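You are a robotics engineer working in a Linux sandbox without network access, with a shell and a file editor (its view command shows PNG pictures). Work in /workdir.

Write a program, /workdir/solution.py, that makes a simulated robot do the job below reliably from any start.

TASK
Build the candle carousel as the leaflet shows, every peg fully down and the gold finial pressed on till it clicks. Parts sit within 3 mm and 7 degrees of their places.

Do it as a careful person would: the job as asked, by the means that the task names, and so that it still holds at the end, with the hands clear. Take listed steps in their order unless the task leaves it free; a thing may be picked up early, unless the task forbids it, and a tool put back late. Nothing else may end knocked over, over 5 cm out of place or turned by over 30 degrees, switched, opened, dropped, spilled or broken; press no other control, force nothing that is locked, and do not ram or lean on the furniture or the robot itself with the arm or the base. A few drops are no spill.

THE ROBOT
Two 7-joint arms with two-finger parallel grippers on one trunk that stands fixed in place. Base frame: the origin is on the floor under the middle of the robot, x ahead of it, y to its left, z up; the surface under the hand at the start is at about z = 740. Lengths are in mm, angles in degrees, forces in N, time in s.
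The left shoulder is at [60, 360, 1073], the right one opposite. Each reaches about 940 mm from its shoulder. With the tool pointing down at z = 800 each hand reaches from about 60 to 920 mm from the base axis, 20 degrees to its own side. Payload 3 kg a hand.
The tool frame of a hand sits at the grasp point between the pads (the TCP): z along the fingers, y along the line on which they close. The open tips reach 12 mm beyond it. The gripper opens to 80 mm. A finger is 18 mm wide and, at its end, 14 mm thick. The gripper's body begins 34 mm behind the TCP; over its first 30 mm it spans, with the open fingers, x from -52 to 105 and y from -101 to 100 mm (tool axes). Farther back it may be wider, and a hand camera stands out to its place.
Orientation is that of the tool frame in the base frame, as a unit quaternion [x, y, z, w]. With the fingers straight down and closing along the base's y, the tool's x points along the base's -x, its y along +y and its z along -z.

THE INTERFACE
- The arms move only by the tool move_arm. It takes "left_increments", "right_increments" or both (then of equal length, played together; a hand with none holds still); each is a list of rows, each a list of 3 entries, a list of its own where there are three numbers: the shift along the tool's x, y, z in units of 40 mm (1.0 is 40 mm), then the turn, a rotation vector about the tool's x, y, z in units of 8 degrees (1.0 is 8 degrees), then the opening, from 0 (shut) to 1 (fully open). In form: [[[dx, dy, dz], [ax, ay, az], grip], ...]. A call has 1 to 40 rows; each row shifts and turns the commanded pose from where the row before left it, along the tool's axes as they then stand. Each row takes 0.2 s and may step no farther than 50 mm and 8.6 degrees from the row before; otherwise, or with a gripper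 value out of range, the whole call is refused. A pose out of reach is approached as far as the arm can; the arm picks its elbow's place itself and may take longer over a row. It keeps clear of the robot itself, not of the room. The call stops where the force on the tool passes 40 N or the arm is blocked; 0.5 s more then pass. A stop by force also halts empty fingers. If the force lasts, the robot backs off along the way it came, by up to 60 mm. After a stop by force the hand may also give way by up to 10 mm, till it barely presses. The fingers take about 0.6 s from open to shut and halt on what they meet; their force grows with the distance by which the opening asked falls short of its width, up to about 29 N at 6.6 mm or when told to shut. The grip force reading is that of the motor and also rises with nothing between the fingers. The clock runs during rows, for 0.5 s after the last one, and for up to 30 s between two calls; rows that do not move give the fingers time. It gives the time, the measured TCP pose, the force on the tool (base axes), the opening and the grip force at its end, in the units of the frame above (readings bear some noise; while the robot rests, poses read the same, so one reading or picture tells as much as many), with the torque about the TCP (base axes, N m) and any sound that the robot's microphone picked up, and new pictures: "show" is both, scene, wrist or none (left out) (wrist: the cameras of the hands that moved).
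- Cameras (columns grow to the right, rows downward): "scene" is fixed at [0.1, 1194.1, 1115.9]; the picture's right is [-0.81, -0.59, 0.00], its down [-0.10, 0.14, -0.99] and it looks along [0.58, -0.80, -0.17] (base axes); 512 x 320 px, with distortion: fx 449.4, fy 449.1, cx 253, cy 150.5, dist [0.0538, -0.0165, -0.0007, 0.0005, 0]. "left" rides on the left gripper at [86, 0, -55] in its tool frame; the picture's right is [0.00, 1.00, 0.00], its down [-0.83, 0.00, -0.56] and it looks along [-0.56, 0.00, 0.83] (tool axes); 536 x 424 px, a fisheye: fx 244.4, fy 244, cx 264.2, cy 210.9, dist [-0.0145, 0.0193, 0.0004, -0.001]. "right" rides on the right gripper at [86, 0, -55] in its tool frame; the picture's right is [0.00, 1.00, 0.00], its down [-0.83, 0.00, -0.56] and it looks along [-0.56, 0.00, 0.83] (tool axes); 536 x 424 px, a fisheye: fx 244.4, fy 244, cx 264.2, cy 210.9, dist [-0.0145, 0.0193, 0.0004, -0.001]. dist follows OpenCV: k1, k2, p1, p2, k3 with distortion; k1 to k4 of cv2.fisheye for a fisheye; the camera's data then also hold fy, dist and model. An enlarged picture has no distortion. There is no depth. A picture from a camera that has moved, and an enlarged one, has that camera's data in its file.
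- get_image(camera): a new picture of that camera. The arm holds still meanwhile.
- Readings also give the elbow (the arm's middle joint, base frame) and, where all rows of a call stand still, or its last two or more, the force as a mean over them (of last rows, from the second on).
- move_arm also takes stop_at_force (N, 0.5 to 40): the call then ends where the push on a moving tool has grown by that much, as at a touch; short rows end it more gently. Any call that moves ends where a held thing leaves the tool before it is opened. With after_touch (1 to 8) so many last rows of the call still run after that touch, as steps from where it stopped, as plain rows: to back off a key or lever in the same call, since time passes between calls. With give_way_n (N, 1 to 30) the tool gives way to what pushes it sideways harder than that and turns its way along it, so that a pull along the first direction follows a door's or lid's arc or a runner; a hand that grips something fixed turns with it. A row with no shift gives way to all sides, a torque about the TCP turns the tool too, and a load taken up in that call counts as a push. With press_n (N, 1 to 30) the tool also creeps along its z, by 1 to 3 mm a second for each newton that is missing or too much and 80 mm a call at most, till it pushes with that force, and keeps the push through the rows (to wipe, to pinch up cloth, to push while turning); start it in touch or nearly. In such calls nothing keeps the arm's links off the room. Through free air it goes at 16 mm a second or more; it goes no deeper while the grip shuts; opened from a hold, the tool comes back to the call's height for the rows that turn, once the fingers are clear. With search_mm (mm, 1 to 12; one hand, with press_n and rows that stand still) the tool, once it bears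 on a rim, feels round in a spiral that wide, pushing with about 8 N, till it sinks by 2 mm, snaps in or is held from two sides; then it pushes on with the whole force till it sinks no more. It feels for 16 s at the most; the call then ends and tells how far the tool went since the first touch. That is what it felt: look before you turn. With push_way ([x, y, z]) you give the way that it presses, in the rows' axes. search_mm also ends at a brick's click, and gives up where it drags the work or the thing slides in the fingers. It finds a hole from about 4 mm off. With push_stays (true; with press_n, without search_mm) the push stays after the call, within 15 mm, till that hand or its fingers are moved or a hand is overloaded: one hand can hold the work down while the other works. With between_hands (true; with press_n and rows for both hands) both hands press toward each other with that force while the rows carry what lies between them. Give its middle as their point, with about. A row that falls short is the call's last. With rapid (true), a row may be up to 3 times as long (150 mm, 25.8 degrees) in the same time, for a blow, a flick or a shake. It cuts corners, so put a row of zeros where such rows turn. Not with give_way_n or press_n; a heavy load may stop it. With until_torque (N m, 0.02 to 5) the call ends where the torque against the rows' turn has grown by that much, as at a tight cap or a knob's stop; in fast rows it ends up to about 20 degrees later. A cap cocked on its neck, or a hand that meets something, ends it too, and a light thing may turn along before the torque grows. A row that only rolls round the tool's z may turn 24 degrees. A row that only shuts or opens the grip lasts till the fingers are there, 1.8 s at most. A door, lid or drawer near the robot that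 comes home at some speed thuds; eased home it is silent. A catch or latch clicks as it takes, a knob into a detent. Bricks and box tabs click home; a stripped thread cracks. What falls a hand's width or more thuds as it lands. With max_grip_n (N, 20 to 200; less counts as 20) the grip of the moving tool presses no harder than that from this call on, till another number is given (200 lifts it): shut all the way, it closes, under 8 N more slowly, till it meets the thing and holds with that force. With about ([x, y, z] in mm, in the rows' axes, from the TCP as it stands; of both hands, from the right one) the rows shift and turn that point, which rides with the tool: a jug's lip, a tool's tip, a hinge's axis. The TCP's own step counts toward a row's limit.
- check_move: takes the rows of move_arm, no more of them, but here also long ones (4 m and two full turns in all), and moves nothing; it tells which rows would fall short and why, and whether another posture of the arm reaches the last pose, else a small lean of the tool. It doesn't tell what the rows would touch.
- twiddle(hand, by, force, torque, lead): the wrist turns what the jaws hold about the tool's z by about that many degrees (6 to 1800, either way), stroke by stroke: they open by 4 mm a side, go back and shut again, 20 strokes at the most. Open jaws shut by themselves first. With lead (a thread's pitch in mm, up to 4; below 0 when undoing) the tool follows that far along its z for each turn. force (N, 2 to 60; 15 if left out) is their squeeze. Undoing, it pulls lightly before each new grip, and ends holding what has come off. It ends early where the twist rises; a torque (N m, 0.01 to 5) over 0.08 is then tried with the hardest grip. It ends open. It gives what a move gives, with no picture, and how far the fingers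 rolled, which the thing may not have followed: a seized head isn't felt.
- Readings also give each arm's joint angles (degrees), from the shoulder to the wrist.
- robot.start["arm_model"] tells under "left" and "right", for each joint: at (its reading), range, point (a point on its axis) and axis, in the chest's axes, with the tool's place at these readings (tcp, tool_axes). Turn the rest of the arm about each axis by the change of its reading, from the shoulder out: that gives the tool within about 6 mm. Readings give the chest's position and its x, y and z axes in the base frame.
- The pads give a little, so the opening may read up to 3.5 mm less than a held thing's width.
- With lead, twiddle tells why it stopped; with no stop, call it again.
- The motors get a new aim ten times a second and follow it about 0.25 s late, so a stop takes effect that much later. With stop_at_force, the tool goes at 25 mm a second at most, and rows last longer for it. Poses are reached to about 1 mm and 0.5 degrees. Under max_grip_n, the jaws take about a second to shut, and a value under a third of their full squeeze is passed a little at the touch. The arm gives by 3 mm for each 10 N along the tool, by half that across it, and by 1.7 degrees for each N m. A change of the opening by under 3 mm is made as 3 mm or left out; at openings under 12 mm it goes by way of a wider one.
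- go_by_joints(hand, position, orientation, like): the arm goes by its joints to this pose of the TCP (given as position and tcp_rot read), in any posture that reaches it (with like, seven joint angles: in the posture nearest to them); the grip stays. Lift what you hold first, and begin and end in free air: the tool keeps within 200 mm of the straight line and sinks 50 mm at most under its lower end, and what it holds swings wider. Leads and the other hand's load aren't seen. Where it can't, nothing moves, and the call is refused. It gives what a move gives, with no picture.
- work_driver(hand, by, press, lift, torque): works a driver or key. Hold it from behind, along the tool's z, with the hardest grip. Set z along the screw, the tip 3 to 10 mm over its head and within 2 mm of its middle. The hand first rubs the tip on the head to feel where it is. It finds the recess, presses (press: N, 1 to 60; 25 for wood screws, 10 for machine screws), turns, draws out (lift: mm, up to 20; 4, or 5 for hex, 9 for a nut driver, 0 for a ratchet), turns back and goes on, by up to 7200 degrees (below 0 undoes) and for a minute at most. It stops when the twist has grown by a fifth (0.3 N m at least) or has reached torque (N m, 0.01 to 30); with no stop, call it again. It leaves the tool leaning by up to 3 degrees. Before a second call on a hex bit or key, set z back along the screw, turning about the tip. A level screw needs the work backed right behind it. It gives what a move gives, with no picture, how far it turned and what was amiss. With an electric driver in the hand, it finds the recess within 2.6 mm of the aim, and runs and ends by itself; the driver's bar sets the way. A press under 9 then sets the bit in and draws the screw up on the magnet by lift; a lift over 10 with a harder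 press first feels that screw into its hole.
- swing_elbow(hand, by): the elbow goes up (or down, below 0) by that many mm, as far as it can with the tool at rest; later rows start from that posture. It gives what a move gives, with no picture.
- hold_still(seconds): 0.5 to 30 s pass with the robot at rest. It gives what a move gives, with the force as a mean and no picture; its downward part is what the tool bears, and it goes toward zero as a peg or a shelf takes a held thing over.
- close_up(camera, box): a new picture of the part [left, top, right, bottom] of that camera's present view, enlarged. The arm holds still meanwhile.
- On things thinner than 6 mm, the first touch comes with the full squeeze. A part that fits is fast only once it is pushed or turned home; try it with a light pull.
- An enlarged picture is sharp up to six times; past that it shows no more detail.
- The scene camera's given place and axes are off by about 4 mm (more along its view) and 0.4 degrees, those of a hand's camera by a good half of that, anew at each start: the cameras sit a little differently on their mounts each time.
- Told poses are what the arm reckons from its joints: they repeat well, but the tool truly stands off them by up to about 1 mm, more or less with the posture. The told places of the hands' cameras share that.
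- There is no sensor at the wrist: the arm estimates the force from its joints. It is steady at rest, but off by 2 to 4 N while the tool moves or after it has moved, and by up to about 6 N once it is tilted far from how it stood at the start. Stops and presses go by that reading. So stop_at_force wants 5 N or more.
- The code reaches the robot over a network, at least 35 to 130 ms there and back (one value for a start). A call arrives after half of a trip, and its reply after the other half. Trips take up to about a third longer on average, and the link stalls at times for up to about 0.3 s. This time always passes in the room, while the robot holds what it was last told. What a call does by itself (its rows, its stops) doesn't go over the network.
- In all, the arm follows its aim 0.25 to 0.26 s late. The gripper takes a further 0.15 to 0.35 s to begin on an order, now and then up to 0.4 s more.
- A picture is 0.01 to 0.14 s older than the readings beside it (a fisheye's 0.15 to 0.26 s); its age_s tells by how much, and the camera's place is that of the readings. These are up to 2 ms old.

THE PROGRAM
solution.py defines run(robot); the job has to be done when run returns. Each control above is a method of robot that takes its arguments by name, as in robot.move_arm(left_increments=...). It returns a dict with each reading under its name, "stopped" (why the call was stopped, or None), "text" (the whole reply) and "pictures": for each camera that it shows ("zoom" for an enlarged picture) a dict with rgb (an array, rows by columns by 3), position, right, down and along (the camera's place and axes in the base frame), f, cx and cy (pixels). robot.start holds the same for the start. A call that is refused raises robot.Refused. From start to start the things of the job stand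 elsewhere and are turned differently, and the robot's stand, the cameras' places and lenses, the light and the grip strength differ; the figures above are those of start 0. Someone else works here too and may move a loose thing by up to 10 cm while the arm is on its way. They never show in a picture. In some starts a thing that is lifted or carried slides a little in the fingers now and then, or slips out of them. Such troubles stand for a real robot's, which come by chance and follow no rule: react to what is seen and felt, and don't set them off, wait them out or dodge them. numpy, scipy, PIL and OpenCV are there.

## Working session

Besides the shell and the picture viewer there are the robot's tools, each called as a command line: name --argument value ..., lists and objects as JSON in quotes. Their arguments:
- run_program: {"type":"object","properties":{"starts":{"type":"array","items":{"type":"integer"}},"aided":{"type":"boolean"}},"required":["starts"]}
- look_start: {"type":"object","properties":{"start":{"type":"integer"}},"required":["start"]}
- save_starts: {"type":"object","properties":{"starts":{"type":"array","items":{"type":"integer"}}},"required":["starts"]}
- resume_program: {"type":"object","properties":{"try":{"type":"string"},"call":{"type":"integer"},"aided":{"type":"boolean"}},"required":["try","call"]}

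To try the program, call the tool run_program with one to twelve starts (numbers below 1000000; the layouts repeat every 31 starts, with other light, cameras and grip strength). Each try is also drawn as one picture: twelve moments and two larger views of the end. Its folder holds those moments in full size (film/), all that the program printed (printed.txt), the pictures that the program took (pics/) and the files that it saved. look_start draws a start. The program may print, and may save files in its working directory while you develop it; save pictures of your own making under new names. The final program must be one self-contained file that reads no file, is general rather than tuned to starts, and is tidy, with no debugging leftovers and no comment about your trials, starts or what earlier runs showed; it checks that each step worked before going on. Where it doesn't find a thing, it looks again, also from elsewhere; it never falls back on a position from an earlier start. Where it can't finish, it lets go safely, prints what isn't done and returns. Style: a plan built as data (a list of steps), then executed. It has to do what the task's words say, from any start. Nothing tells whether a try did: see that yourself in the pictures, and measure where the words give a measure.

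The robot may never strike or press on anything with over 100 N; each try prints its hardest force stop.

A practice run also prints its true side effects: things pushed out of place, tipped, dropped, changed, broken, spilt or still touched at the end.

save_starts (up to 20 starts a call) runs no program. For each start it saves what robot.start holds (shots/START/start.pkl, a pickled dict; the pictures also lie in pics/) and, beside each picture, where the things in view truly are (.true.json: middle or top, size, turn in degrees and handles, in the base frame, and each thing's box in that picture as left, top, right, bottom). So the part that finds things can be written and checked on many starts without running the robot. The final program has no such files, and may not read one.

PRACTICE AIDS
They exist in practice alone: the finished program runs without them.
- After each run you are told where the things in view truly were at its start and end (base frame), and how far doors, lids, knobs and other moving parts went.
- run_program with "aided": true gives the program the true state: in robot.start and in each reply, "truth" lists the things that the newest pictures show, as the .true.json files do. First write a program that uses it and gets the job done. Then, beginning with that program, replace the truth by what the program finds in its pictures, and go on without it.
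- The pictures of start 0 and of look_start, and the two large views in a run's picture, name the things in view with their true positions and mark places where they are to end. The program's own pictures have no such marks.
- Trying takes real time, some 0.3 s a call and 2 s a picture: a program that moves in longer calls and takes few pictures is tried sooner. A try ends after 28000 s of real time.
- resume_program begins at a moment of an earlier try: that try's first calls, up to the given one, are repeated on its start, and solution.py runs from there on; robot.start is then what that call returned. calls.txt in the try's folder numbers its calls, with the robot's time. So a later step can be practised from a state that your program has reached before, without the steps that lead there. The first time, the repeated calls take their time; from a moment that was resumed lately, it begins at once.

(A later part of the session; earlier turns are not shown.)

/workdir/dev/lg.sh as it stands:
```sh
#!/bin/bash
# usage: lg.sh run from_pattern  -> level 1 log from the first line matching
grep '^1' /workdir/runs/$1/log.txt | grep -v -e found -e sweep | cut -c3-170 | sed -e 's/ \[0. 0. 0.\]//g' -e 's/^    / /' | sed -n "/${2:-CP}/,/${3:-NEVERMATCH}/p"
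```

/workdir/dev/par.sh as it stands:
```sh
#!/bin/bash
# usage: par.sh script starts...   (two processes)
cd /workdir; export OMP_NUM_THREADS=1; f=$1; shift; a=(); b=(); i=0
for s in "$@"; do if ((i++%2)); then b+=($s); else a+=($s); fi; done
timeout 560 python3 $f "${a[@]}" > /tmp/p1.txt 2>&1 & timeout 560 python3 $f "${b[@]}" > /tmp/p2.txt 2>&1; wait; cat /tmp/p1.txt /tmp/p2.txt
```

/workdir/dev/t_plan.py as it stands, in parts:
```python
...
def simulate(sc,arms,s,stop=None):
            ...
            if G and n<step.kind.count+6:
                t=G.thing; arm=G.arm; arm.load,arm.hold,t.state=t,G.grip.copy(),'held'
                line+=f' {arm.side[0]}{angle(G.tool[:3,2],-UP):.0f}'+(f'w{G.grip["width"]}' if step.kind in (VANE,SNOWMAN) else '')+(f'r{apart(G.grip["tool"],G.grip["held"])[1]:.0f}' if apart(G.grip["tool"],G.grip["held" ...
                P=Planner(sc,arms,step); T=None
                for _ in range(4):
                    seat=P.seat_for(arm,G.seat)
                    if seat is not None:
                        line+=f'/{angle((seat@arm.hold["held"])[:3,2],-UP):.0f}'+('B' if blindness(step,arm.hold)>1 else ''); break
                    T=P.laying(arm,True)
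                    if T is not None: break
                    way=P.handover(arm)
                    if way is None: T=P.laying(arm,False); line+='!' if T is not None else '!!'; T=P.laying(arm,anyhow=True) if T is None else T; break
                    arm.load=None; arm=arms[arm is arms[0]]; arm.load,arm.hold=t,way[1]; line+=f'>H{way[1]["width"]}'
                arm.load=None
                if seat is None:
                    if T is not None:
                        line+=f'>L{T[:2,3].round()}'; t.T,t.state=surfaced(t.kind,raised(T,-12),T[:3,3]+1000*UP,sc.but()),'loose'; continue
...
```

```bash
cd /workdir; sed -i 's/T=P.laying(arm,True)$/T=None if step.kind is VANE else P.laying(arm,True)/' dev/t_plan.py; dev/par.sh dev/t_plan.py 10 1 4 27 | sed -e 's/| pill.*| vane/.. vane/'
```

```text
10 [631.  19.] h108: | turn l5/15B | snow r31w19/30 l30w19/30 l44w19/45 .. vane r18w9/15 r18w9/15 l5w9/8 l5w9/8 r13w2r28^~>H9/8 r17w10r45^~>H2>H9/8 38s
4 [634.  75.] h8: | turn l30/30B | snow r30w19/30 l0w23>L[597. 507.] l49w19/45 l30w60~>H19/45 .. vane l4w9/8 r18w9/15 r12w9/8 r12w9/8 l36w10r45^~>H2>H9/8 SLIDE[-30.   0.] r26w9/22 28s
1 [683.  -0.] h11: | turn l15/15B | snow l48w19/45 l31w19/30 r24w19/75B .. vane r12w9/8 r19w9/15 r12w9/8 r26w9/22 l17w10r49^~>H2>H9/8 SLIDE[-30.   0.] r11w9/8 33s
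27 [625.  85.] h21: | turn l15/15B | snow l30w19/30 r30w19/30 l29w12r15~>H23>L[ 577. -427.] r49w19/45 .. vane l15w9r16^/0 r19w9/15 r19w9/15 r12w9/8 r27w2r28^~>H9/8 r17w10r45^~>H2>H9/8 29s
```

run_program --starts '[49,85,58,60,44,50,63,83,68,73,43,57]'

```text
start 49: the simulator could not run this start; take another

start 85: the simulator could not run this start; take another

start 58: the program ran to its end; ended at 1375 s after 655 calls; force stops 0; side effects: none; picture: runs/027_start58/film.png
truly, at the start (base frame, mm): carousel plinth middle [690.0, 51.0, 756.0], turned 171.0 degrees; carousel turntable middle [738.0, 469.0, 818.0], turned -95.0 degrees; carousel snowman middle [488.0, 488.0, 770.0], turned -104.0 degrees; carousel snowman middle [593.0, 347.0, 765.0], turned -92.0 degrees; carousel snowman middle [508.0, 246.0, 778.0], turned 149.0 degrees; carousel pillar middle [531.0, 428.0, 801.0], turned -88.0 degrees; carousel pillar middle [586.0, 430.0, 801.0], turned -88.0 degrees; carousel pillar middle [641.0, 432.0, 801.0], turned -88.0 degrees; carousel canopy middle [673.0, 291.0, 760.0], turned -88.0 degrees; vane hub middle [726.0, -375.0, 764.0], turned -81.0 degrees; carousel vane middle [532.0, -132.0, 750.0], turned -85.0 degrees; carousel vane middle [588.0, -393.0, 750.0], turned 23.0 degrees; carousel vane middle [606.0, -235.0, 758.0], turned -77.0 degrees; carousel vane middle [661.0, -200.0, 763.0], turned -90.0 degrees; carousel vane middle [711.0, -200.0, 763.0], turned -90.0 degrees; carousel vane middle [761.0, -200.0, 763.0], turned -90.0 degrees
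truly, at the end (base frame, mm): carousel plinth middle [625.0, 87.0, 756.0], turned 171.0 degrees; carousel turntable middle [625.0, 87.0, 818.0], turned 171.0 degrees; carousel snowman middle [629.0, 117.0, 793.0], turned -103.0 degrees; carousel snowman middle [648.0, 68.0, 793.0], turned -3.0 degrees; carousel snowman middle [597.0, 76.0, 793.0], turned 29.0 degrees; carousel pillar middle [572.0, 129.0, 800.0], turned -58.0 degrees; carousel pillar middle [615.0, 20.0, 800.0], turned -166.0 degrees; carousel pillar middle [688.0, 112.0, 800.0], turned -112.0 degrees; carousel canopy middle [641.0, 93.0, 844.0], turned -69.0 degrees; vane hub middle [625.0, 87.0, 885.0], turned -130.0 degrees; carousel vane middle [692.0, 75.0, 893.0], turned -10.0 degrees; carousel vane middle [601.0, 151.0, 892.0], turned 110.0 degrees; carousel vane middle [581.0, 34.0, 892.0], turned -130.0 degrees; carousel vane middle [557.0, 98.0, 892.0], turned 170.0 degrees; carousel vane middle [668.0, 139.0, 893.0], turned 50.0 degrees; carousel vane middle [648.0, 23.0, 892.0], turned -70.0 degrees
the snowman has shifted in the fingers.
The carousel is built.
built 19 real 3769

start 60: the program ran to its end; ended at 1194 s after 598 calls; force stops 0; side effects: none; picture: runs/027_start60/film.png
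truly, at the start (base frame, mm): carousel plinth middle [725.0, 158.0, 756.0], turned 163.0 degrees; carousel turntable middle [832.0, 577.0, 818.0], turned 7.0 degrees; carousel snowman middle [566.0, 496.0, 751.0], turned -89.0 degrees; carousel snowman middle [602.0, 430.0, 778.0], turned -173.0 degrees; carousel snowman middle [564.0, 383.0, 751.0], turned 78.0 degrees; carousel pillar middle [637.0, 555.0, 801.0], turned -93.0 degrees; carousel pillar middle [692.0, 552.0, 801.0], turned -93.0 degrees; carousel pillar middle [747.0, 549.0, 801.0], turned -93.0 degrees; carousel canopy middle [766.0, 406.0, 760.0], turned -93.0 degrees; vane hub middle [867.0, -303.0, 762.0], turned 75.0 degrees; carousel vane middle [620.0, -99.0, 763.0], turned -90.0 degrees; carousel vane middle [670.0, -99.0, 763.0], turned -90.0 degrees; carousel vane middle [720.0, -99.0, 763.0], turned -90.0 degrees; carousel vane middle [770.0, -99.0, 763.0], turned -90.0 degrees; carousel vane middle [820.0, -99.0, 763.0], turned -90.0 degrees; carousel vane middle [870.0, -99.0, 763.0], turned -90.0 degrees
truly, at the end (base frame, mm): carousel plinth middle [640.0, 102.0, 756.0], turned 163.0 degrees; carousel turntable middle [640.0, 102.0, 818.0], turned 164.0 degrees; carousel snowman middle [648.0, 131.0, 793.0], turned -63.0 degrees; carousel snowman middle [660.0, 81.0, 793.0], turned 76.0 degrees; carousel snowman middle [611.0, 95.0, 793.0], turned -95.0 degrees; carousel pillar middle [593.0, 152.0, 800.0], turned -102.0 degrees; carousel pillar middle [620.0, 37.0, 800.0], turned -126.0 degrees; carousel pillar middle [706.0, 118.0, 800.0], turned -113.0 degrees; carousel canopy middle [657.0, 106.0, 844.0], turned -77.0 degrees; vane hub middle [640.0, 102.0, 885.0],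 turned 163.0 degrees; carousel vane middle [690.0, 149.0, 893.0], turned 43.0 degrees; carousel vane middle [590.0, 56.0, 892.0], turned -137.0 degrees; carousel vane middle [705.0, 82.0, 893.0], turned -17.0 degrees; carousel vane middle [624.0, 169.0, 892.0], turned 103.0 degrees; carousel vane middle [574.0, 122.0, 892.0], turned 163.0 degrees; carousel vane middle [655.0, 36.0, 893.0], turned -77.0 degrees
a hub is not where it was.
The carousel is built.
built 19 real 3127

start 44: the simulator could not run this start; take another

start 50: the program ran to its end; ended at 1278 s after 644 calls; force stops 0; side effects: none; picture: runs/027_start50/film.png
truly, at the start (base frame, mm): carousel plinth middle [781.0, 72.0, 756.0], turned 99.0 degrees; carousel turntable middle [835.0, 450.0, 818.0], turned 47.0 degrees; carousel snowman middle [597.0, 256.0, 778.0], turned -47.0 degrees; carousel snowman middle [647.0, 411.0, 764.0], turned 0.0 degrees; carousel snowman middle [587.0, 347.0, 770.0], turned -29.0 degrees; carousel pillar middle [630.0, 440.0, 801.0], turned -89.0 degrees; carousel pillar middle [685.0, 440.0, 801.0], turned -90.0 degrees; carousel pillar middle [740.0, 440.0, 801.0], turned -90.0 degrees; carousel canopy middle [767.0, 298.0, 760.0], turned -90.0 degrees; vane hub middle [840.0, -266.0, 764.0], turned 90.0 degrees; carousel vane middle [603.0, -141.0, 763.0], turned -95.0 degrees; carousel vane middle [653.0, -145.0, 763.0], turned -95.0 degrees; carousel vane middle [703.0, -150.0, 763.0], turned -95.0 degrees; carousel vane middle [752.0, -154.0, 763.0], turned -95.0 degrees; carousel vane middle [802.0, -159.0, 763.0], turned -95.0 degrees; carousel vane middle [852.0, -163.0, 763.0], turned -95.0 degrees
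truly, at the end (base frame, mm): carousel plinth middle [643.0, 61.0, 756.0], turned 101.0 degrees; carousel turntable middle [643.0, 61.0, 818.0], turned -139.0 degrees; carousel snowman middle [673.0, 66.0, 793.0], turned -96.0 degrees; carousel snowman middle [624.0, 83.0, 793.0], turned -105.0 degrees; carousel snowman middle [634.0, 32.0, 793.0], turned 21.0 degrees; carousel pillar middle [576.0, 47.0, 800.0], turned -17.0 degrees; carousel pillar middle [665.0, 125.0, 800.0], turned -132.0 degrees; carousel pillar middle [688.0, 10.0, 800.0], turned -138.0 degrees; carousel canopy middle [654.0, 48.0, 844.0], turned -139.0 degrees; vane hub middle [643.0, 60.0, 885.0], turned 161.0 degrees; carousel vane middle [695.0, 105.0, 893.0], turned 41.0 degrees; carousel vane middle [592.0, 15.0, 892.0], turned -139.0 degrees; carousel vane middle [579.0, 82.0, 892.0], turned 161.0 degrees; carousel vane middle [630.0, 127.0, 893.0], turned 101.0 degrees; carousel vane middle [708.0, 38.0, 893.0], turned -19.0 degrees; carousel vane middle [657.0, -7.0, 892.0], turned -79.0 degrees
the plinth is not where it was.
The carousel is built.
built 19 real 3248

start 63: the program ran to its end; ended at 1193 s after 596 calls; force stops 0; side effects: none; picture: runs/027_start63/film.png
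truly, at the start (base frame, mm): carousel plinth middle [683.0, -17.0, 756.0], turned 161.0 degrees; carousel turntable middle [839.0, 331.0, 819.0], turned -92.0 degrees; carousel snowman middle [885.0, 437.0, 770.0], turned 137.0 degrees; carousel snowman middle [583.0, 292.0, 753.0], turned -87.0 degrees; carousel snowman middle [700.0, 471.0, 751.0], turned 170.0 degrees; carousel pillar middle [640.0, 364.0, 801.0], turned -92.0 degrees; carousel pillar middle [695.0, 362.0, 801.0], turned -92.0 degrees; carousel pillar middle [750.0, 360.0, 801.0], turned -92.0 degrees; carousel canopy middle [772.0, 217.0, 760.0], turned -92.0 degrees; vane hub middle [824.0, -396.0, 764.0], turned 34.0 degrees; carousel vane middle [580.0, -220.0, 746.0], turned -111.0 degrees; carousel vane middle [668.0, -252.0, 763.0], turned -92.0 degrees; carousel vane middle [718.0, -254.0, 763.0], turned -92.0 degrees; carousel vane middle [768.0, -256.0, 763.0], turned -92.0 degrees; carousel vane middle [818.0, -258.0, 763.0], turned -92.0 degrees; carousel vane middle [868.0, -260.0, 763.0], turned -92.0 degrees
truly, at the end (base frame, mm): carousel plinth middle [683.0, -17.0, 756.0], turned 162.0 degrees; carousel turntable middle [683.0, -17.0, 818.0], turned 162.0 degrees; carousel snowman middle [654.0, -23.0, 793.0], turned -167.0 degrees; carousel snowman middle [703.0, -39.0, 793.0], turned 150.0 degrees; carousel snowman middle [692.0, 12.0, 793.0], turned 29.0 degrees; carousel pillar middle [638.0, 34.0, 800.0], turned -43.0 degrees; carousel pillar middle [750.0, -3.0, 800.0], turned -86.0 degrees; carousel pillar middle [662.0, -82.0, 800.0], turned -26.0 degrees; carousel canopy middle [678.0, -34.0, 844.0], turned 161.0 degrees; vane hub middle [684.0, -17.0,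 885.0], turned 101.0 degrees; carousel vane middle [736.0, 28.0, 892.0], turned 41.0 degrees; carousel vane middle [619.0, 6.0, 893.0], turned 161.0 degrees; carousel vane middle [671.0, 50.0, 892.0], turned 101.0 degrees; carousel vane middle [748.0, -39.0, 892.0], turned -19.0 degrees; carousel vane middle [696.0, -84.0, 893.0], turned -79.0 degrees; carousel vane middle [632.0, -61.0, 893.0], turned -139.0 degrees
the vane has shifted in the fingers.
the vane has shifted in the fingers.
The carousel is built.
built 19 real 3131

start 83: the program ran to its end; ended at 1649 s after 830 calls; force stops 0; side effects: none; picture: runs/027_start83/film.png
truly, at the start (base frame, mm): carousel plinth middle [782.0, -10.0, 756.0], turned -51.0 degrees; carousel turntable middle [940.0, 413.0, 810.0], turned -157.0 degrees; carousel snowman middle [826.0, 381.0, 759.0], turned -178.0 degrees; carousel snowman middle [651.0, 225.0, 778.0], turned 59.0 degrees; carousel snowman middle [847.0, 368.0, 778.0], turned 35.0 degrees; carousel pillar middle [687.0, 376.0, 801.0], turned -92.0 degrees; carousel pillar middle [742.0, 374.0, 801.0], turned -92.0 degrees; carousel pillar middle [796.0, 372.0, 801.0], turned -92.0 degrees; carousel canopy middle [819.0, 229.0, 760.0], turned -92.0 degrees; vane hub middle [906.0, -361.0, 764.0], turned 165.0 degrees; carousel vane middle [636.0, -291.0, 753.0], turned -126.0 degrees; carousel vane middle [720.0, -249.0, 762.0], turned -90.0 degrees; carousel vane middle [681.0, -441.0, 750.0], turned -147.0 degrees; carousel vane middle [771.0, -452.0, 750.0], turned -86.0 degrees; carousel vane middle [870.0, -249.0, 763.0], turned -90.0 degrees; carousel vane middle [920.0, -249.0, 763.0], turned -90.0 degrees
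truly, at the end (base frame, mm): carousel plinth middle [686.0, 1.0, 756.0], turned -50.0 degrees; carousel turntable middle [686.0, 1.0, 818.0], turned 69.0 degrees; carousel snowman middle [714.0, -10.0, 793.0], turned -135.0 degrees; carousel snowman middle [663.0, -18.0, 793.0], turned -136.0 degrees; carousel snowman middle [681.0, 31.0, 793.0], turned -28.0 degrees; carousel pillar middle [739.0, 44.0, 800.0], turned -60.0 degrees; carousel pillar middle [622.0, 25.0, 800.0], turned -111.0 degrees; carousel pillar middle [698.0, -66.0, 800.0], turned 31.0 degrees; carousel canopy middle [699.0, 12.0, 844.0], turned -50.0 degrees; vane hub middle [686.0, 1.0, 885.0], turned -49.0 degrees; carousel vane middle [664.0, -63.0, 894.0], turned -109.0 degrees; carousel vane middle [620.0, -11.0, 894.0], turned -169.0 degrees; carousel vane middle [642.0, 53.0, 893.0], turned 131.0 degrees; carousel vane middle [754.0, 14.0, 891.0], turned 11.0 degrees; carousel vane middle [709.0, 66.0, 892.0], turned 71.0 degrees; carousel vane middle [731.0, -50.0, 892.0], turned -49.0 degrees
a snowman is not where it was.
a part slipped out of the right hand.
a hub is not where it was.
the vane has shifted in the fingers.
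the vane has shifted in the fingers.
the vane has shifted in the fingers.
The carousel is built.
built 19 real 4184

start 68: the program ran to its end; ended at 1267 s after 625 calls; force stops 0; side effects: none; picture: runs/027_start68/film.png
truly, at the start (base frame, mm): carousel plinth middle [690.0, 68.0, 756.0], turned -82.0 degrees; carousel turntable middle [794.0, 419.0, 818.0], turned 3.0 degrees; carousel snowman middle [496.0, 261.0, 778.0], turned -163.0 degrees; carousel snowman middle [692.0, 457.0, 778.0], turned -165.0 degrees; carousel snowman middle [487.0, 445.0, 770.0], turned -46.0 degrees; carousel pillar middle [530.0, 440.0, 801.0], turned -90.0 degrees; carousel pillar middle [585.0, 440.0, 801.0], turned -90.0 degrees; carousel pillar middle [640.0, 440.0, 801.0], turned -90.0 degrees; carousel canopy middle [667.0, 298.0, 760.0], turned -90.0 degrees; vane hub middle [740.0, -333.0, 764.0], turned -67.0 degrees; carousel vane middle [521.0, -402.0, 750.0], turned -110.0 degrees; carousel vane middle [482.0, -204.0, 749.0], turned 164.0 degrees; carousel vane middle [568.0, -123.0, 753.0], turned 88.0 degrees; carousel vane middle [643.0, -185.0, 763.0], turned -84.0 degrees; carousel vane middle [692.0, -179.0, 763.0], turned -84.0 degrees; carousel vane middle [742.0, -174.0, 763.0], turned -84.0 degrees
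truly, at the end (base frame, mm): carousel plinth middle [620.0, 94.0, 756.0], turned -83.0 degrees; carousel turntable middle [620.0, 94.0, 818.0], turned -83.0 degrees; carousel snowman middle [591.0, 91.0, 793.0], turned 66.0 degrees; carousel snowman middle [632.0, 122.0, 793.0], turned 169.0 degrees; carousel snowman middle [638.0, 70.0, 793.0], turned -174.0 degrees; carousel pillar middle [594.0, 31.0, 800.0], turned 157.0 degrees; carousel pillar middle [579.0, 148.0, 800.0], turned -79.0 degrees; carousel pillar middle [688.0, 103.0, 800.0], turned -120.0 degrees; carousel canopy middle [637.0, 96.0, 844.0], turned -83.0 degrees; vane hub middle [620.0, 94.0, 885.0], turned -143.0 degrees; carousel vane middle [558.0, 120.0, 893.0], turned 157.0 degrees; carousel vane middle [566.0, 52.0, 892.0], turned -143.0 degrees; carousel vane middle [629.0, 26.0, 892.0], turned -83.0 degrees; carousel vane middle [683.0, 68.0, 892.0], turned -23.0 degrees; carousel vane middle [675.0, 135.0, 893.0], turned 37.0 degrees; carousel vane middle [612.0, 161.0, 893.0], turned 97.0 degrees
the vane has shifted in the fingers.
the vane has shifted in the fingers.
The carousel is built.
built 19 real 3552

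start 73: the program ran to its end; ended at 1484 s after 727 calls; force stops 0; side effects: cc vane0 on the floor; cc vane5 is still touched; picture: runs/027_start73/film.png
truly, at the start (base frame, mm): carousel plinth middle [778.0, -1.0, 756.0], turned 161.0 degrees; carousel turntable middle [890.0, 364.0, 810.0], turned -19.0 degrees; carousel snowman middle [730.0, 334.0, 759.0], turned -38.0 degrees; carousel snowman middle [843.0, 242.0, 778.0], turned -124.0 degrees; carousel snowman middle [703.0, 400.0, 778.0], turned -179.0 degrees; carousel pillar middle [597.0, 365.0, 801.0], turned -90.0 degrees; carousel pillar middle [652.0, 365.0, 801.0], turned -90.0 degrees; carousel pillar middle [707.0, 364.0, 801.0], turned -90.0 degrees; carousel canopy middle [733.0, 222.0, 760.0], turned -90.0 degrees; vane hub middle [837.0, -417.0, 764.0], turned -74.0 degrees; carousel vane middle [582.0, -277.0, 754.0], turned 92.0 degrees; carousel vane middle [656.0, -254.0, 763.0], turned -94.0 degrees; carousel vane middle [706.0, -258.0, 763.0], turned -94.0 degrees; carousel vane middle [607.0, -448.0, 749.0], turned -19.0 degrees; carousel vane middle [805.0, -266.0, 763.0], turned -94.0 degrees; carousel vane middle [855.0, -270.0, 763.0], turned -94.0 degrees
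truly, at the end (base frame, mm): carousel plinth middle [678.0, -2.0, 756.0], turned 160.0 degrees; carousel turntable middle [678.0, -2.0, 818.0], turned 161.0 degrees; carousel snowman middle [698.0, -25.0, 793.0], turned -30.0 degrees; carousel snowman middle [648.0, -8.0, 793.0], turned -46.0 degrees; carousel snowman middle [687.0, 26.0, 793.0], turned 161.0 degrees; carousel pillar middle [745.0, 9.0, 800.0], turned -72.0 degrees; carousel pillar middle [635.0, 51.0, 800.0], turned -69.0 degrees; carousel pillar middle [654.0, -66.0, 800.0], turned 34.0 degrees; carousel canopy middle [672.0, -19.0, 844.0], turned 159.0 degrees; vane hub middle [678.0, -2.0, 885.0], turned -27.0 degrees; carousel vane middle [286.0, -72.0, 6.0], turned 106.0 degrees; carousel vane middle [617.0, 29.0, 892.0], turned 153.0 degrees; carousel vane middle [739.0, -33.0, 893.0], turned -27.0 degrees; carousel vane middle [621.0, -40.0, 892.0], turned -147.0 degrees; carousel vane middle [699.0, 22.0, 849.0], turned 178.0 degrees; carousel vane middle [737.0, 35.0, 925.0], turned 33.0 degrees
the vane does not show in its seat.
a vane is not where it was.
a vane is not where it was.
a vane is not where it was.
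a vane is not where it was.
a vane is not where it was.
the vane did not go in.
^^^
  File "solution.py", line 2183, in attempt
    action(self, *arguments)
    ~~~~~~^^^^^^^^^^^^^^^^^^
  File "solution.py", line 2171, in advance
    return self.set_in(arm, step, seat)
           ~~~~~~~~~~~^^^^^^^^^^^^^^^^^
  File "solution.py", line 2323, in f
    if self.troubles >= ABORT or time.time() - T0 > LONGEST_RUN or max([t.layings for t in self.scene.things] + [0]) > 3: raise RuntimeError('dev abort')
                                                                                                                          ^^^^^^^^^^^^^^^^^^^^^^^^^^^^^^^
RuntimeError: dev abort

built 16 real 4149

start 43: the simulator could not run this start; take another

start 57: the program did not end by itself; ended at 39 s after 26 calls; force stops 0; side effects: none; picture: runs/027_start57/film.png
truly, at the start (base frame, mm): carousel plinth middle [633.0, 26.0, 756.0], turned -48.0 degrees; carousel turntable middle [840.0, 473.0, 810.0], turned -67.0 degrees; carousel snowman middle [835.0, 254.0, 778.0], turned 44.0 degrees; carousel snowman middle [618.0, 213.0, 778.0], turned -78.0 degrees; carousel snowman middle [557.0, 296.0, 778.0], turned 177.0 degrees; carousel pillar middle [590.0, 419.0, 801.0], turned -94.0 degrees; carousel pillar middle [645.0, 415.0, 801.0], turned -94.0 degrees; carousel pillar middle [700.0, 412.0, 801.0], turned -94.0 degrees; carousel canopy middle [718.0, 268.0, 760.0], turned -94.0 degrees; vane hub middle [852.0, -388.0, 763.0], turned 63.0 degrees; carousel vane middle [570.0, -199.0, 763.0], turned -90.0 degrees; carousel vane middle [704.0, -371.0, 758.0], turned -17.0 degrees; carousel vane middle [670.0, -199.0, 763.0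], turned -90.0 degrees; carousel vane middle [720.0, -199.0, 763.0], turned -90.0 degrees; carousel vane middle [770.0, -199.0, 763.0], turned -90.0 degrees; carousel vane middle [820.0, -199.0, 763.0], turned -90.0 degrees
truly, at the end (base frame, mm): carousel plinth middle [633.0, 26.0, 756.0], turned -48.0 degrees; carousel turntable middle [840.0, 473.0, 810.0], turned -67.0 degrees; carousel snowman middle [835.0, 254.0, 778.0], turned 44.0 degrees; carousel snowman middle [618.0, 213.0, 778.0], turned -78.0 degrees; carousel snowman middle [557.0, 296.0, 778.0], turned 177.0 degrees; carousel pillar middle [590.0, 419.0, 801.0], turned -94.0 degrees; carousel pillar middle [645.0, 415.0, 801.0], turned -94.0 degrees; carousel pillar middle [700.0, 412.0, 801.0], turned -94.0 degrees; carousel canopy middle [718.0, 268.0, 760.0], turned -94.0 degrees; vane hub middle [852.0, -388.0, 763.0], turned 63.0 degrees; carousel vane middle [570.0, -199.0, 763.0], turned -90.0 degrees; carousel vane middle [704.0, -371.0, 758.0], turned -17.0 degrees; carousel vane middle [670.0, -199.0, 763.0], turned -90.0 degrees; carousel vane middle [720.0, -199.0, 763.0], turned -90.0 degrees; carousel vane middle [770.0, -199.0, 763.0], turned -90.0 degrees; carousel vane middle [820.0, -199.0, 763.0], turned -90.0 degrees
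```

```bash
cd /workdir; ls -la runs/027_start57 | head -30; cat runs/027_start57/printed.txt; tail -5 runs/027_start57/log.txt | cut -c1-200; tail -3 runs/027_start57/calls.txt | cut -c1-300; ls runs | grep 027; free -m; cat /sys/fs/cgroup/memory.max /sys/fs/cgroup/memory.events /sys/fs/cgroup/memory.peak 2>/dev/null; df -h /workdir
```

```text
total 9792
drwxr-xr-x  4 agent agent    4096 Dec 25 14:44 .
drwxr-xr-x 85 agent agent    4096 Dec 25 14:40 ..
-rw-r--r--  1 agent agent     485 Jan  1  1970 calls.txt
drwxr-xr-x  2 agent agent    4096 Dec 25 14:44 film
-rw-r--r--  1 agent agent 1194700 Jan  1  1970 film.png
-rw-r--r--  1 agent agent    1829 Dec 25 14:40 log.txt
drwxr-xr-x  2 agent agent    4096 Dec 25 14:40 pics
-rw-r--r--  1 agent agent       0 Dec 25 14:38 printed.txt
-rw-r--r--  1 agent agent  123685 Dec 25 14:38 solution.py
-rw-r--r--  1 agent agent 1860013 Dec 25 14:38 start.pkl
-rw-r--r--  1 agent agent 2313076 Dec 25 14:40 v19s.pkl
-rw-r--r--  1 agent agent 2313076 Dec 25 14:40 v26s.pkl
-rw-r--r--  1 agent agent 1092814 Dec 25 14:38 v3.pkl
-rw-r--r--  1 agent agent 1092966 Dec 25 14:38 v8.pkl
1     found vane 0.75 [ 771.3 -149.6  762.5] [  1.7   1.9 -90.3]
1     found vane 0.71 [ 721.  -149.6  762.7] [  1.6   1.9 -90.1]
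1     found vane 0.70 [ 671.  -149.5  762.7] [  1.7   1.8 -90.2]
1     found vane 0.65 [ 570.7 -149.3  762.9] [  1.8   1.7 -89.9]
1     found vane 0.61 [ 821.5 -149.7  762.6] [  1.7   1.8 -90.3]
24 38.4 s close_up
25 38.5 s close_up
26 38.6 s close_up
027_start43
027_start44
027_start49
027_start50
027_start57
027_start58
027_start60
027_start63
027_start68
027_start73
027_start83
027_start85
               total        used        free      shared  buff/cache   available
Mem:            3984         371        2895          13         954        3613
Swap:              0           0           0
Filesystem      Size  Used Avail Use% Mounted on
/dev/vda        252G   11G   71G  13% /
```

```bash
cd /workdir; dev/lg.sh 027_start73 "CP 4[0-9]* fetch ..vane" | grep -v -e JOINTS | cut -c1-150 | sed -n '/CP 5[0-9]* fetch/,$p' | head -150
```

```text
CP 500 fetch ['vane']  real 2820
 review vane 0.85 [ 560.7 -432.   752.8] [ -7.9   8.  -19.1]
 again vane 0.85 [ 560.9 -432.2  752.3] [ -7.2   7.8 -19. ]
 over? vane -0.09 [ 560.5 -431.9  752.8] [ -7.9   7.8 -19. ]
CP 505 take  right vane at [ 611. -449.  751.] tilt 6 twist 8 w9 firm True [23.  0. 13.] real 2845
 grip w8.4 vane 0.72 [-0.6  0.2  0.8] [ 0.9 -1.4 -0.3]
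CP 512 set_in ['vane'] [663. -13. 893.] tilt 2 blind 0.0 real 2870
 grip w8.4 vane 0.67 [-0. -0. -0.] [-0.1 -0.   0. ]
 base hub 0.73 [ 0.   0.1 -0.2] [ 0.2 -0.1  0. ]
 down 0.0 0.0  vane -0.04 [ 0.7  1.6 -0. ]
 grip w8.4 vane 0.61 [-0.   0.2 -0. ] [ 1.   0.  -0.1]
 seated vane 0.65 [ 0.  -0.1  0.5] [ 1.9 -4.5 -0.9]
CP 523 fetch ['vane']  real 2944
 review vane 0.84 [ 809.4 -217.1  762.8] [  2.3   2.1 -94.8]
CP 529 take  right vane at [ 805. -270.  764.] tilt 5 twist 0 w9 firm True [25.72  0.   11.98] real 2975
 grip w9.3 vane 0.64 [-1.2  0.3  2.5] [ 1.4 -0.  -0. ]
CP 537 set_in ['vane'] [694.  10. 892.] tilt 8 blind 0.0 real 2999
 grip w9.3 vane 0.61 [ 0.  -0.  -0.1] [ 0.4 -0.1  0.1]
 base hub 0.62 [ 0.4 -0.3  0.7] [ 1.4 -2.1 -0.6]
 down 0.0 0.0  vane 4.22 [ 0.7 -0.1 -0. ]
 grip w9.3 vane 0.06 [ 0.2 -0.4 -0.5] [-0.1 -1.2  0.9]
 seated vane 0.02 [ 0.1 -0.2 -0.4] [-1.5  2.1  0.9]
 TROUBLE the vane does not show in its seat 0.00
CP 549 fetch ['vane']  real 3059
 review vane 0.07 [690.    9.8 889.2] [-6.3 -3.5 35.2]
 again vane 0.07 [690.    9.8 889.2] [-6.3 -3.5 35.2]
 over? vane 0.00 [687.7   9.9 898.5] [171.7  53.2   6.3]
 TROUBLE a vane is not where it was 0.00
CP 556 look_for   real 3090
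CP 556 scan   real 3090
 correct plinth 0.47 [678.   -2.8 739.7] [-0.2  0.1  9.5]
CP 570 fetch ['vane']  real 3162
 review vane 0.82 [ 859.2 -221.   763.9] [  2.9   3.3 -94.6]
 review vane 0.08 [ 756.9 -202.   763.5] [  0.7  98.6 141.2]
 again vane 0.35 [ 757.7 -209.4  757.4] [  2.   90.8 150.7]
 over? vane -0.01 [ 759.3 -212.1  763.7] [  2.7  90.7 151.4]
 TROUBLE a vane is not where it was 0.00
CP 582 look_for   real 3249
CP 582 scan   real 3249
 correct right tray 0.55 [ 725.5 -321.8  739.1] [-0.1  0.1 -4.7]
CP 596 fetch ['vane']  real 3310
 review vane 0.31 [ 863.3 -217.6  754.8] [ 48.3 -75.9 -81. ]
 again vane 0.31 [ 796.5 -203.6  747.9] [ 59.5 -31.6 -37.9]
 over? vane 0.01 [ 786.1 -218.9  757. ] [-119.7   47.8  -31.8]
 TROUBLE a vane is not where it was 0.00
CP 601 look_for   real 3356
CP 601 scan   real 3356
 correct right tray 0.55 [ 725.6 -321.4  739.2] [ 0.   0.2 -4.7]
CP 615 fetch ['vane']  real 3416
 review vane 0.14 [ 614.5 -360.   761.9] [-65.8  10.9 -16.5]
 again vane 0.36 [ 616.1 -344.   776.1] [-30.8  15.8 -20.8]
 over? vane -0.03 [ 616.9 -343.8  776.6] [-31.4  16.5 -20.9]
 TROUBLE a vane is not where it was 0.00
CP 620 look_for   real 3458
CP 620 scan   real 3458
 correct right tray 0.60 [ 725.8 -321.8  739. ] [ 0.1  0.1 -4.7]
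CP 634 fetch ['vane']  real 3516
 review vane 0.24 [ 598.3 -197.4  752.9] [ 38.3 -55.8 -81.4]
 again vane 0.28 [ 589.4 -279.2  771. ] [-32.2  -1.3  82.7]
 over? vane 0.03 [ 584.8 -285.8  779.7] [105.   97.8  11.9]
 TROUBLE a vane is not where it was 0.00
CP 639 look_for   real 3557
CP 639 scan   real 3557
 correct right tray 0.56 [ 725.5 -322.3  739.2] [ 0.   0.1 -4.7]
CP 653 fetch ['vane']  real 3621
CP 653 shove ['right tray', 'right tray']  real 3623
 base right tray 0.60 [ 0.1  0.8 -0.6] [-0.1 -0.1  0. ]
  #663 t1372.8 r n10 [ 631.9 -379.2  762.2] F[ 1.3 -1.3  4.4] w25.8    heard=thud
 base right tray 0.56 [ 0.6 -0.6  0. ] [-0.1 -0.  -0.2]
CP 666 fetch ['vane']  real 3713
 review vane 0.85 [ 799.6 -222.6  766.1] [  5.    4.5 -94.8]
CP 671 take  right vane at [ 795. -275.  765.] tilt 14 twist 0 w9 firm True [23.28  0.   11.98] real 3733
 grip w8.4 vane 0.62 [-0.   0.2 -0. ] [ 0.3 -0.2 -0.4]
CP 678 set_in ['vane'] [694.   9. 893.] tilt 8 blind 0.1 real 3760
 grip w8.4 vane 0.64 [-0.  -0.   0.1] [0.1 0.1 0. ]
 base hub 0.68 [ 0.5  0.3 -0.6] [ 1.9 -1.8 -0.9]
 down 0.0 0.0  vane 8.32 [ 1.   0.7 -0. ]
 grip w8.4 vane 0.51 [-0.   0.1  0.1] [ 0.2  0.1 -0.1]
 base hub 0.52 [-0.3 -0.4  0.1] [-1.5  2.  -1.1]
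 touch ray [ 0.42  0.28 -0.86] vane -2.13 [1.5 0.4 0.2]
 down 0.0 0.0  vane 14.45 [-0.1 -0.4 -0. ]
 grip w8.4 vane 0.57 [-0.   0.1  0.1] [ 0.3  0.1 -0. ]
 base hub 0.64 [-0.4  0.1 -0.2] [-1.4  2.5  0.5]
 touch ray [ 0.41  0.26 -0.87] vane 0.95 [-1.4 -0.4 -0.1]
 down -1.3 0.0  vane 9.63 [ 0.4  0.6 -0. ]
 grip w8.4 vane 0.63 [-0.  -0.1 -0. ] [-0.3 -0.1  0.1]
 base hub 0.68 [ 0.1  0.2 -0. ] [ 1.4 -1.6 -0.3]
 down 0.0 0.0  vane 8.76 [ 0.   0.2 -0. ]
 grip w8.4 vane 0.56 [-0.   0.   0.1] [0.2 0.1 0. ]
 base hub 0.63 [-0.6 -0.5 -0.3] [-1.2  1.  -0.5]
 touch ray [ 0.43  0.27 -0.86] vane -1.62 [1.4 0.7 0.2]
 down -2.6 -0.0  vane 11.97 [ 0.3 -0.1 -0. ]
 grip w8.4 vane 0.57 [-0.  -0.  -0.1] [-0.  -0.1 -0. ]
 base hub 0.64 [-0.6 -0.6 -0.1] [-1.2  1.  -0.2]
 touch ray [ 0.43  0.28 -0.86] vane -1.55 [1.2 0.8 0.2]
 down 0.0 0.0  vane 11.53 [-0.  0. -0.]
 grip w8.4 vane 0.62 [-0.  0.  0.] [ 0.1 -0.   0. ]
 base hub 0.65 [1.1 1.1 0.2] [ 1.2 -1.3 -0.2]
 down 0.0 0.0  vane 8.94 [ 0.1 -0.1 -0. ]
 grip w8.4 vane 0.61 [-0.   0.   0.1] [-0.1  0.1 -0.1]
 base hub 0.58 [ 0.5 -0.5 -0.1] [-0.8  0.1 -0.1]
 touch ray [ 0.44  0.27 -0.86] vane -2.24 [1.9 1.  0.2]
 down -1.3 -0.0  vane 11.74 [ 0.6 -0.3 -0. ]
 grip w8.4 vane 0.61 [ 0.  0. -0.] [ 0.1 -0.1  0. ]
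 base hub 0.62 [-0.5 -0.   0.2] [-1.5  2.7 -0.9]
 touch ray [ 0.43  0.26 -0.86] vane -1.42 [1.  0.8 0.2]
 down 0.0 0.0  vane 14.63 [ 0.4 -0.2 -0. ]
 TROUBLE the vane did not go in 0.00
CP 727 set_in ['vane'] [694.   8. 893.] tilt 8 blind 0.1 real 4149
Traceback (most recent call last):
```

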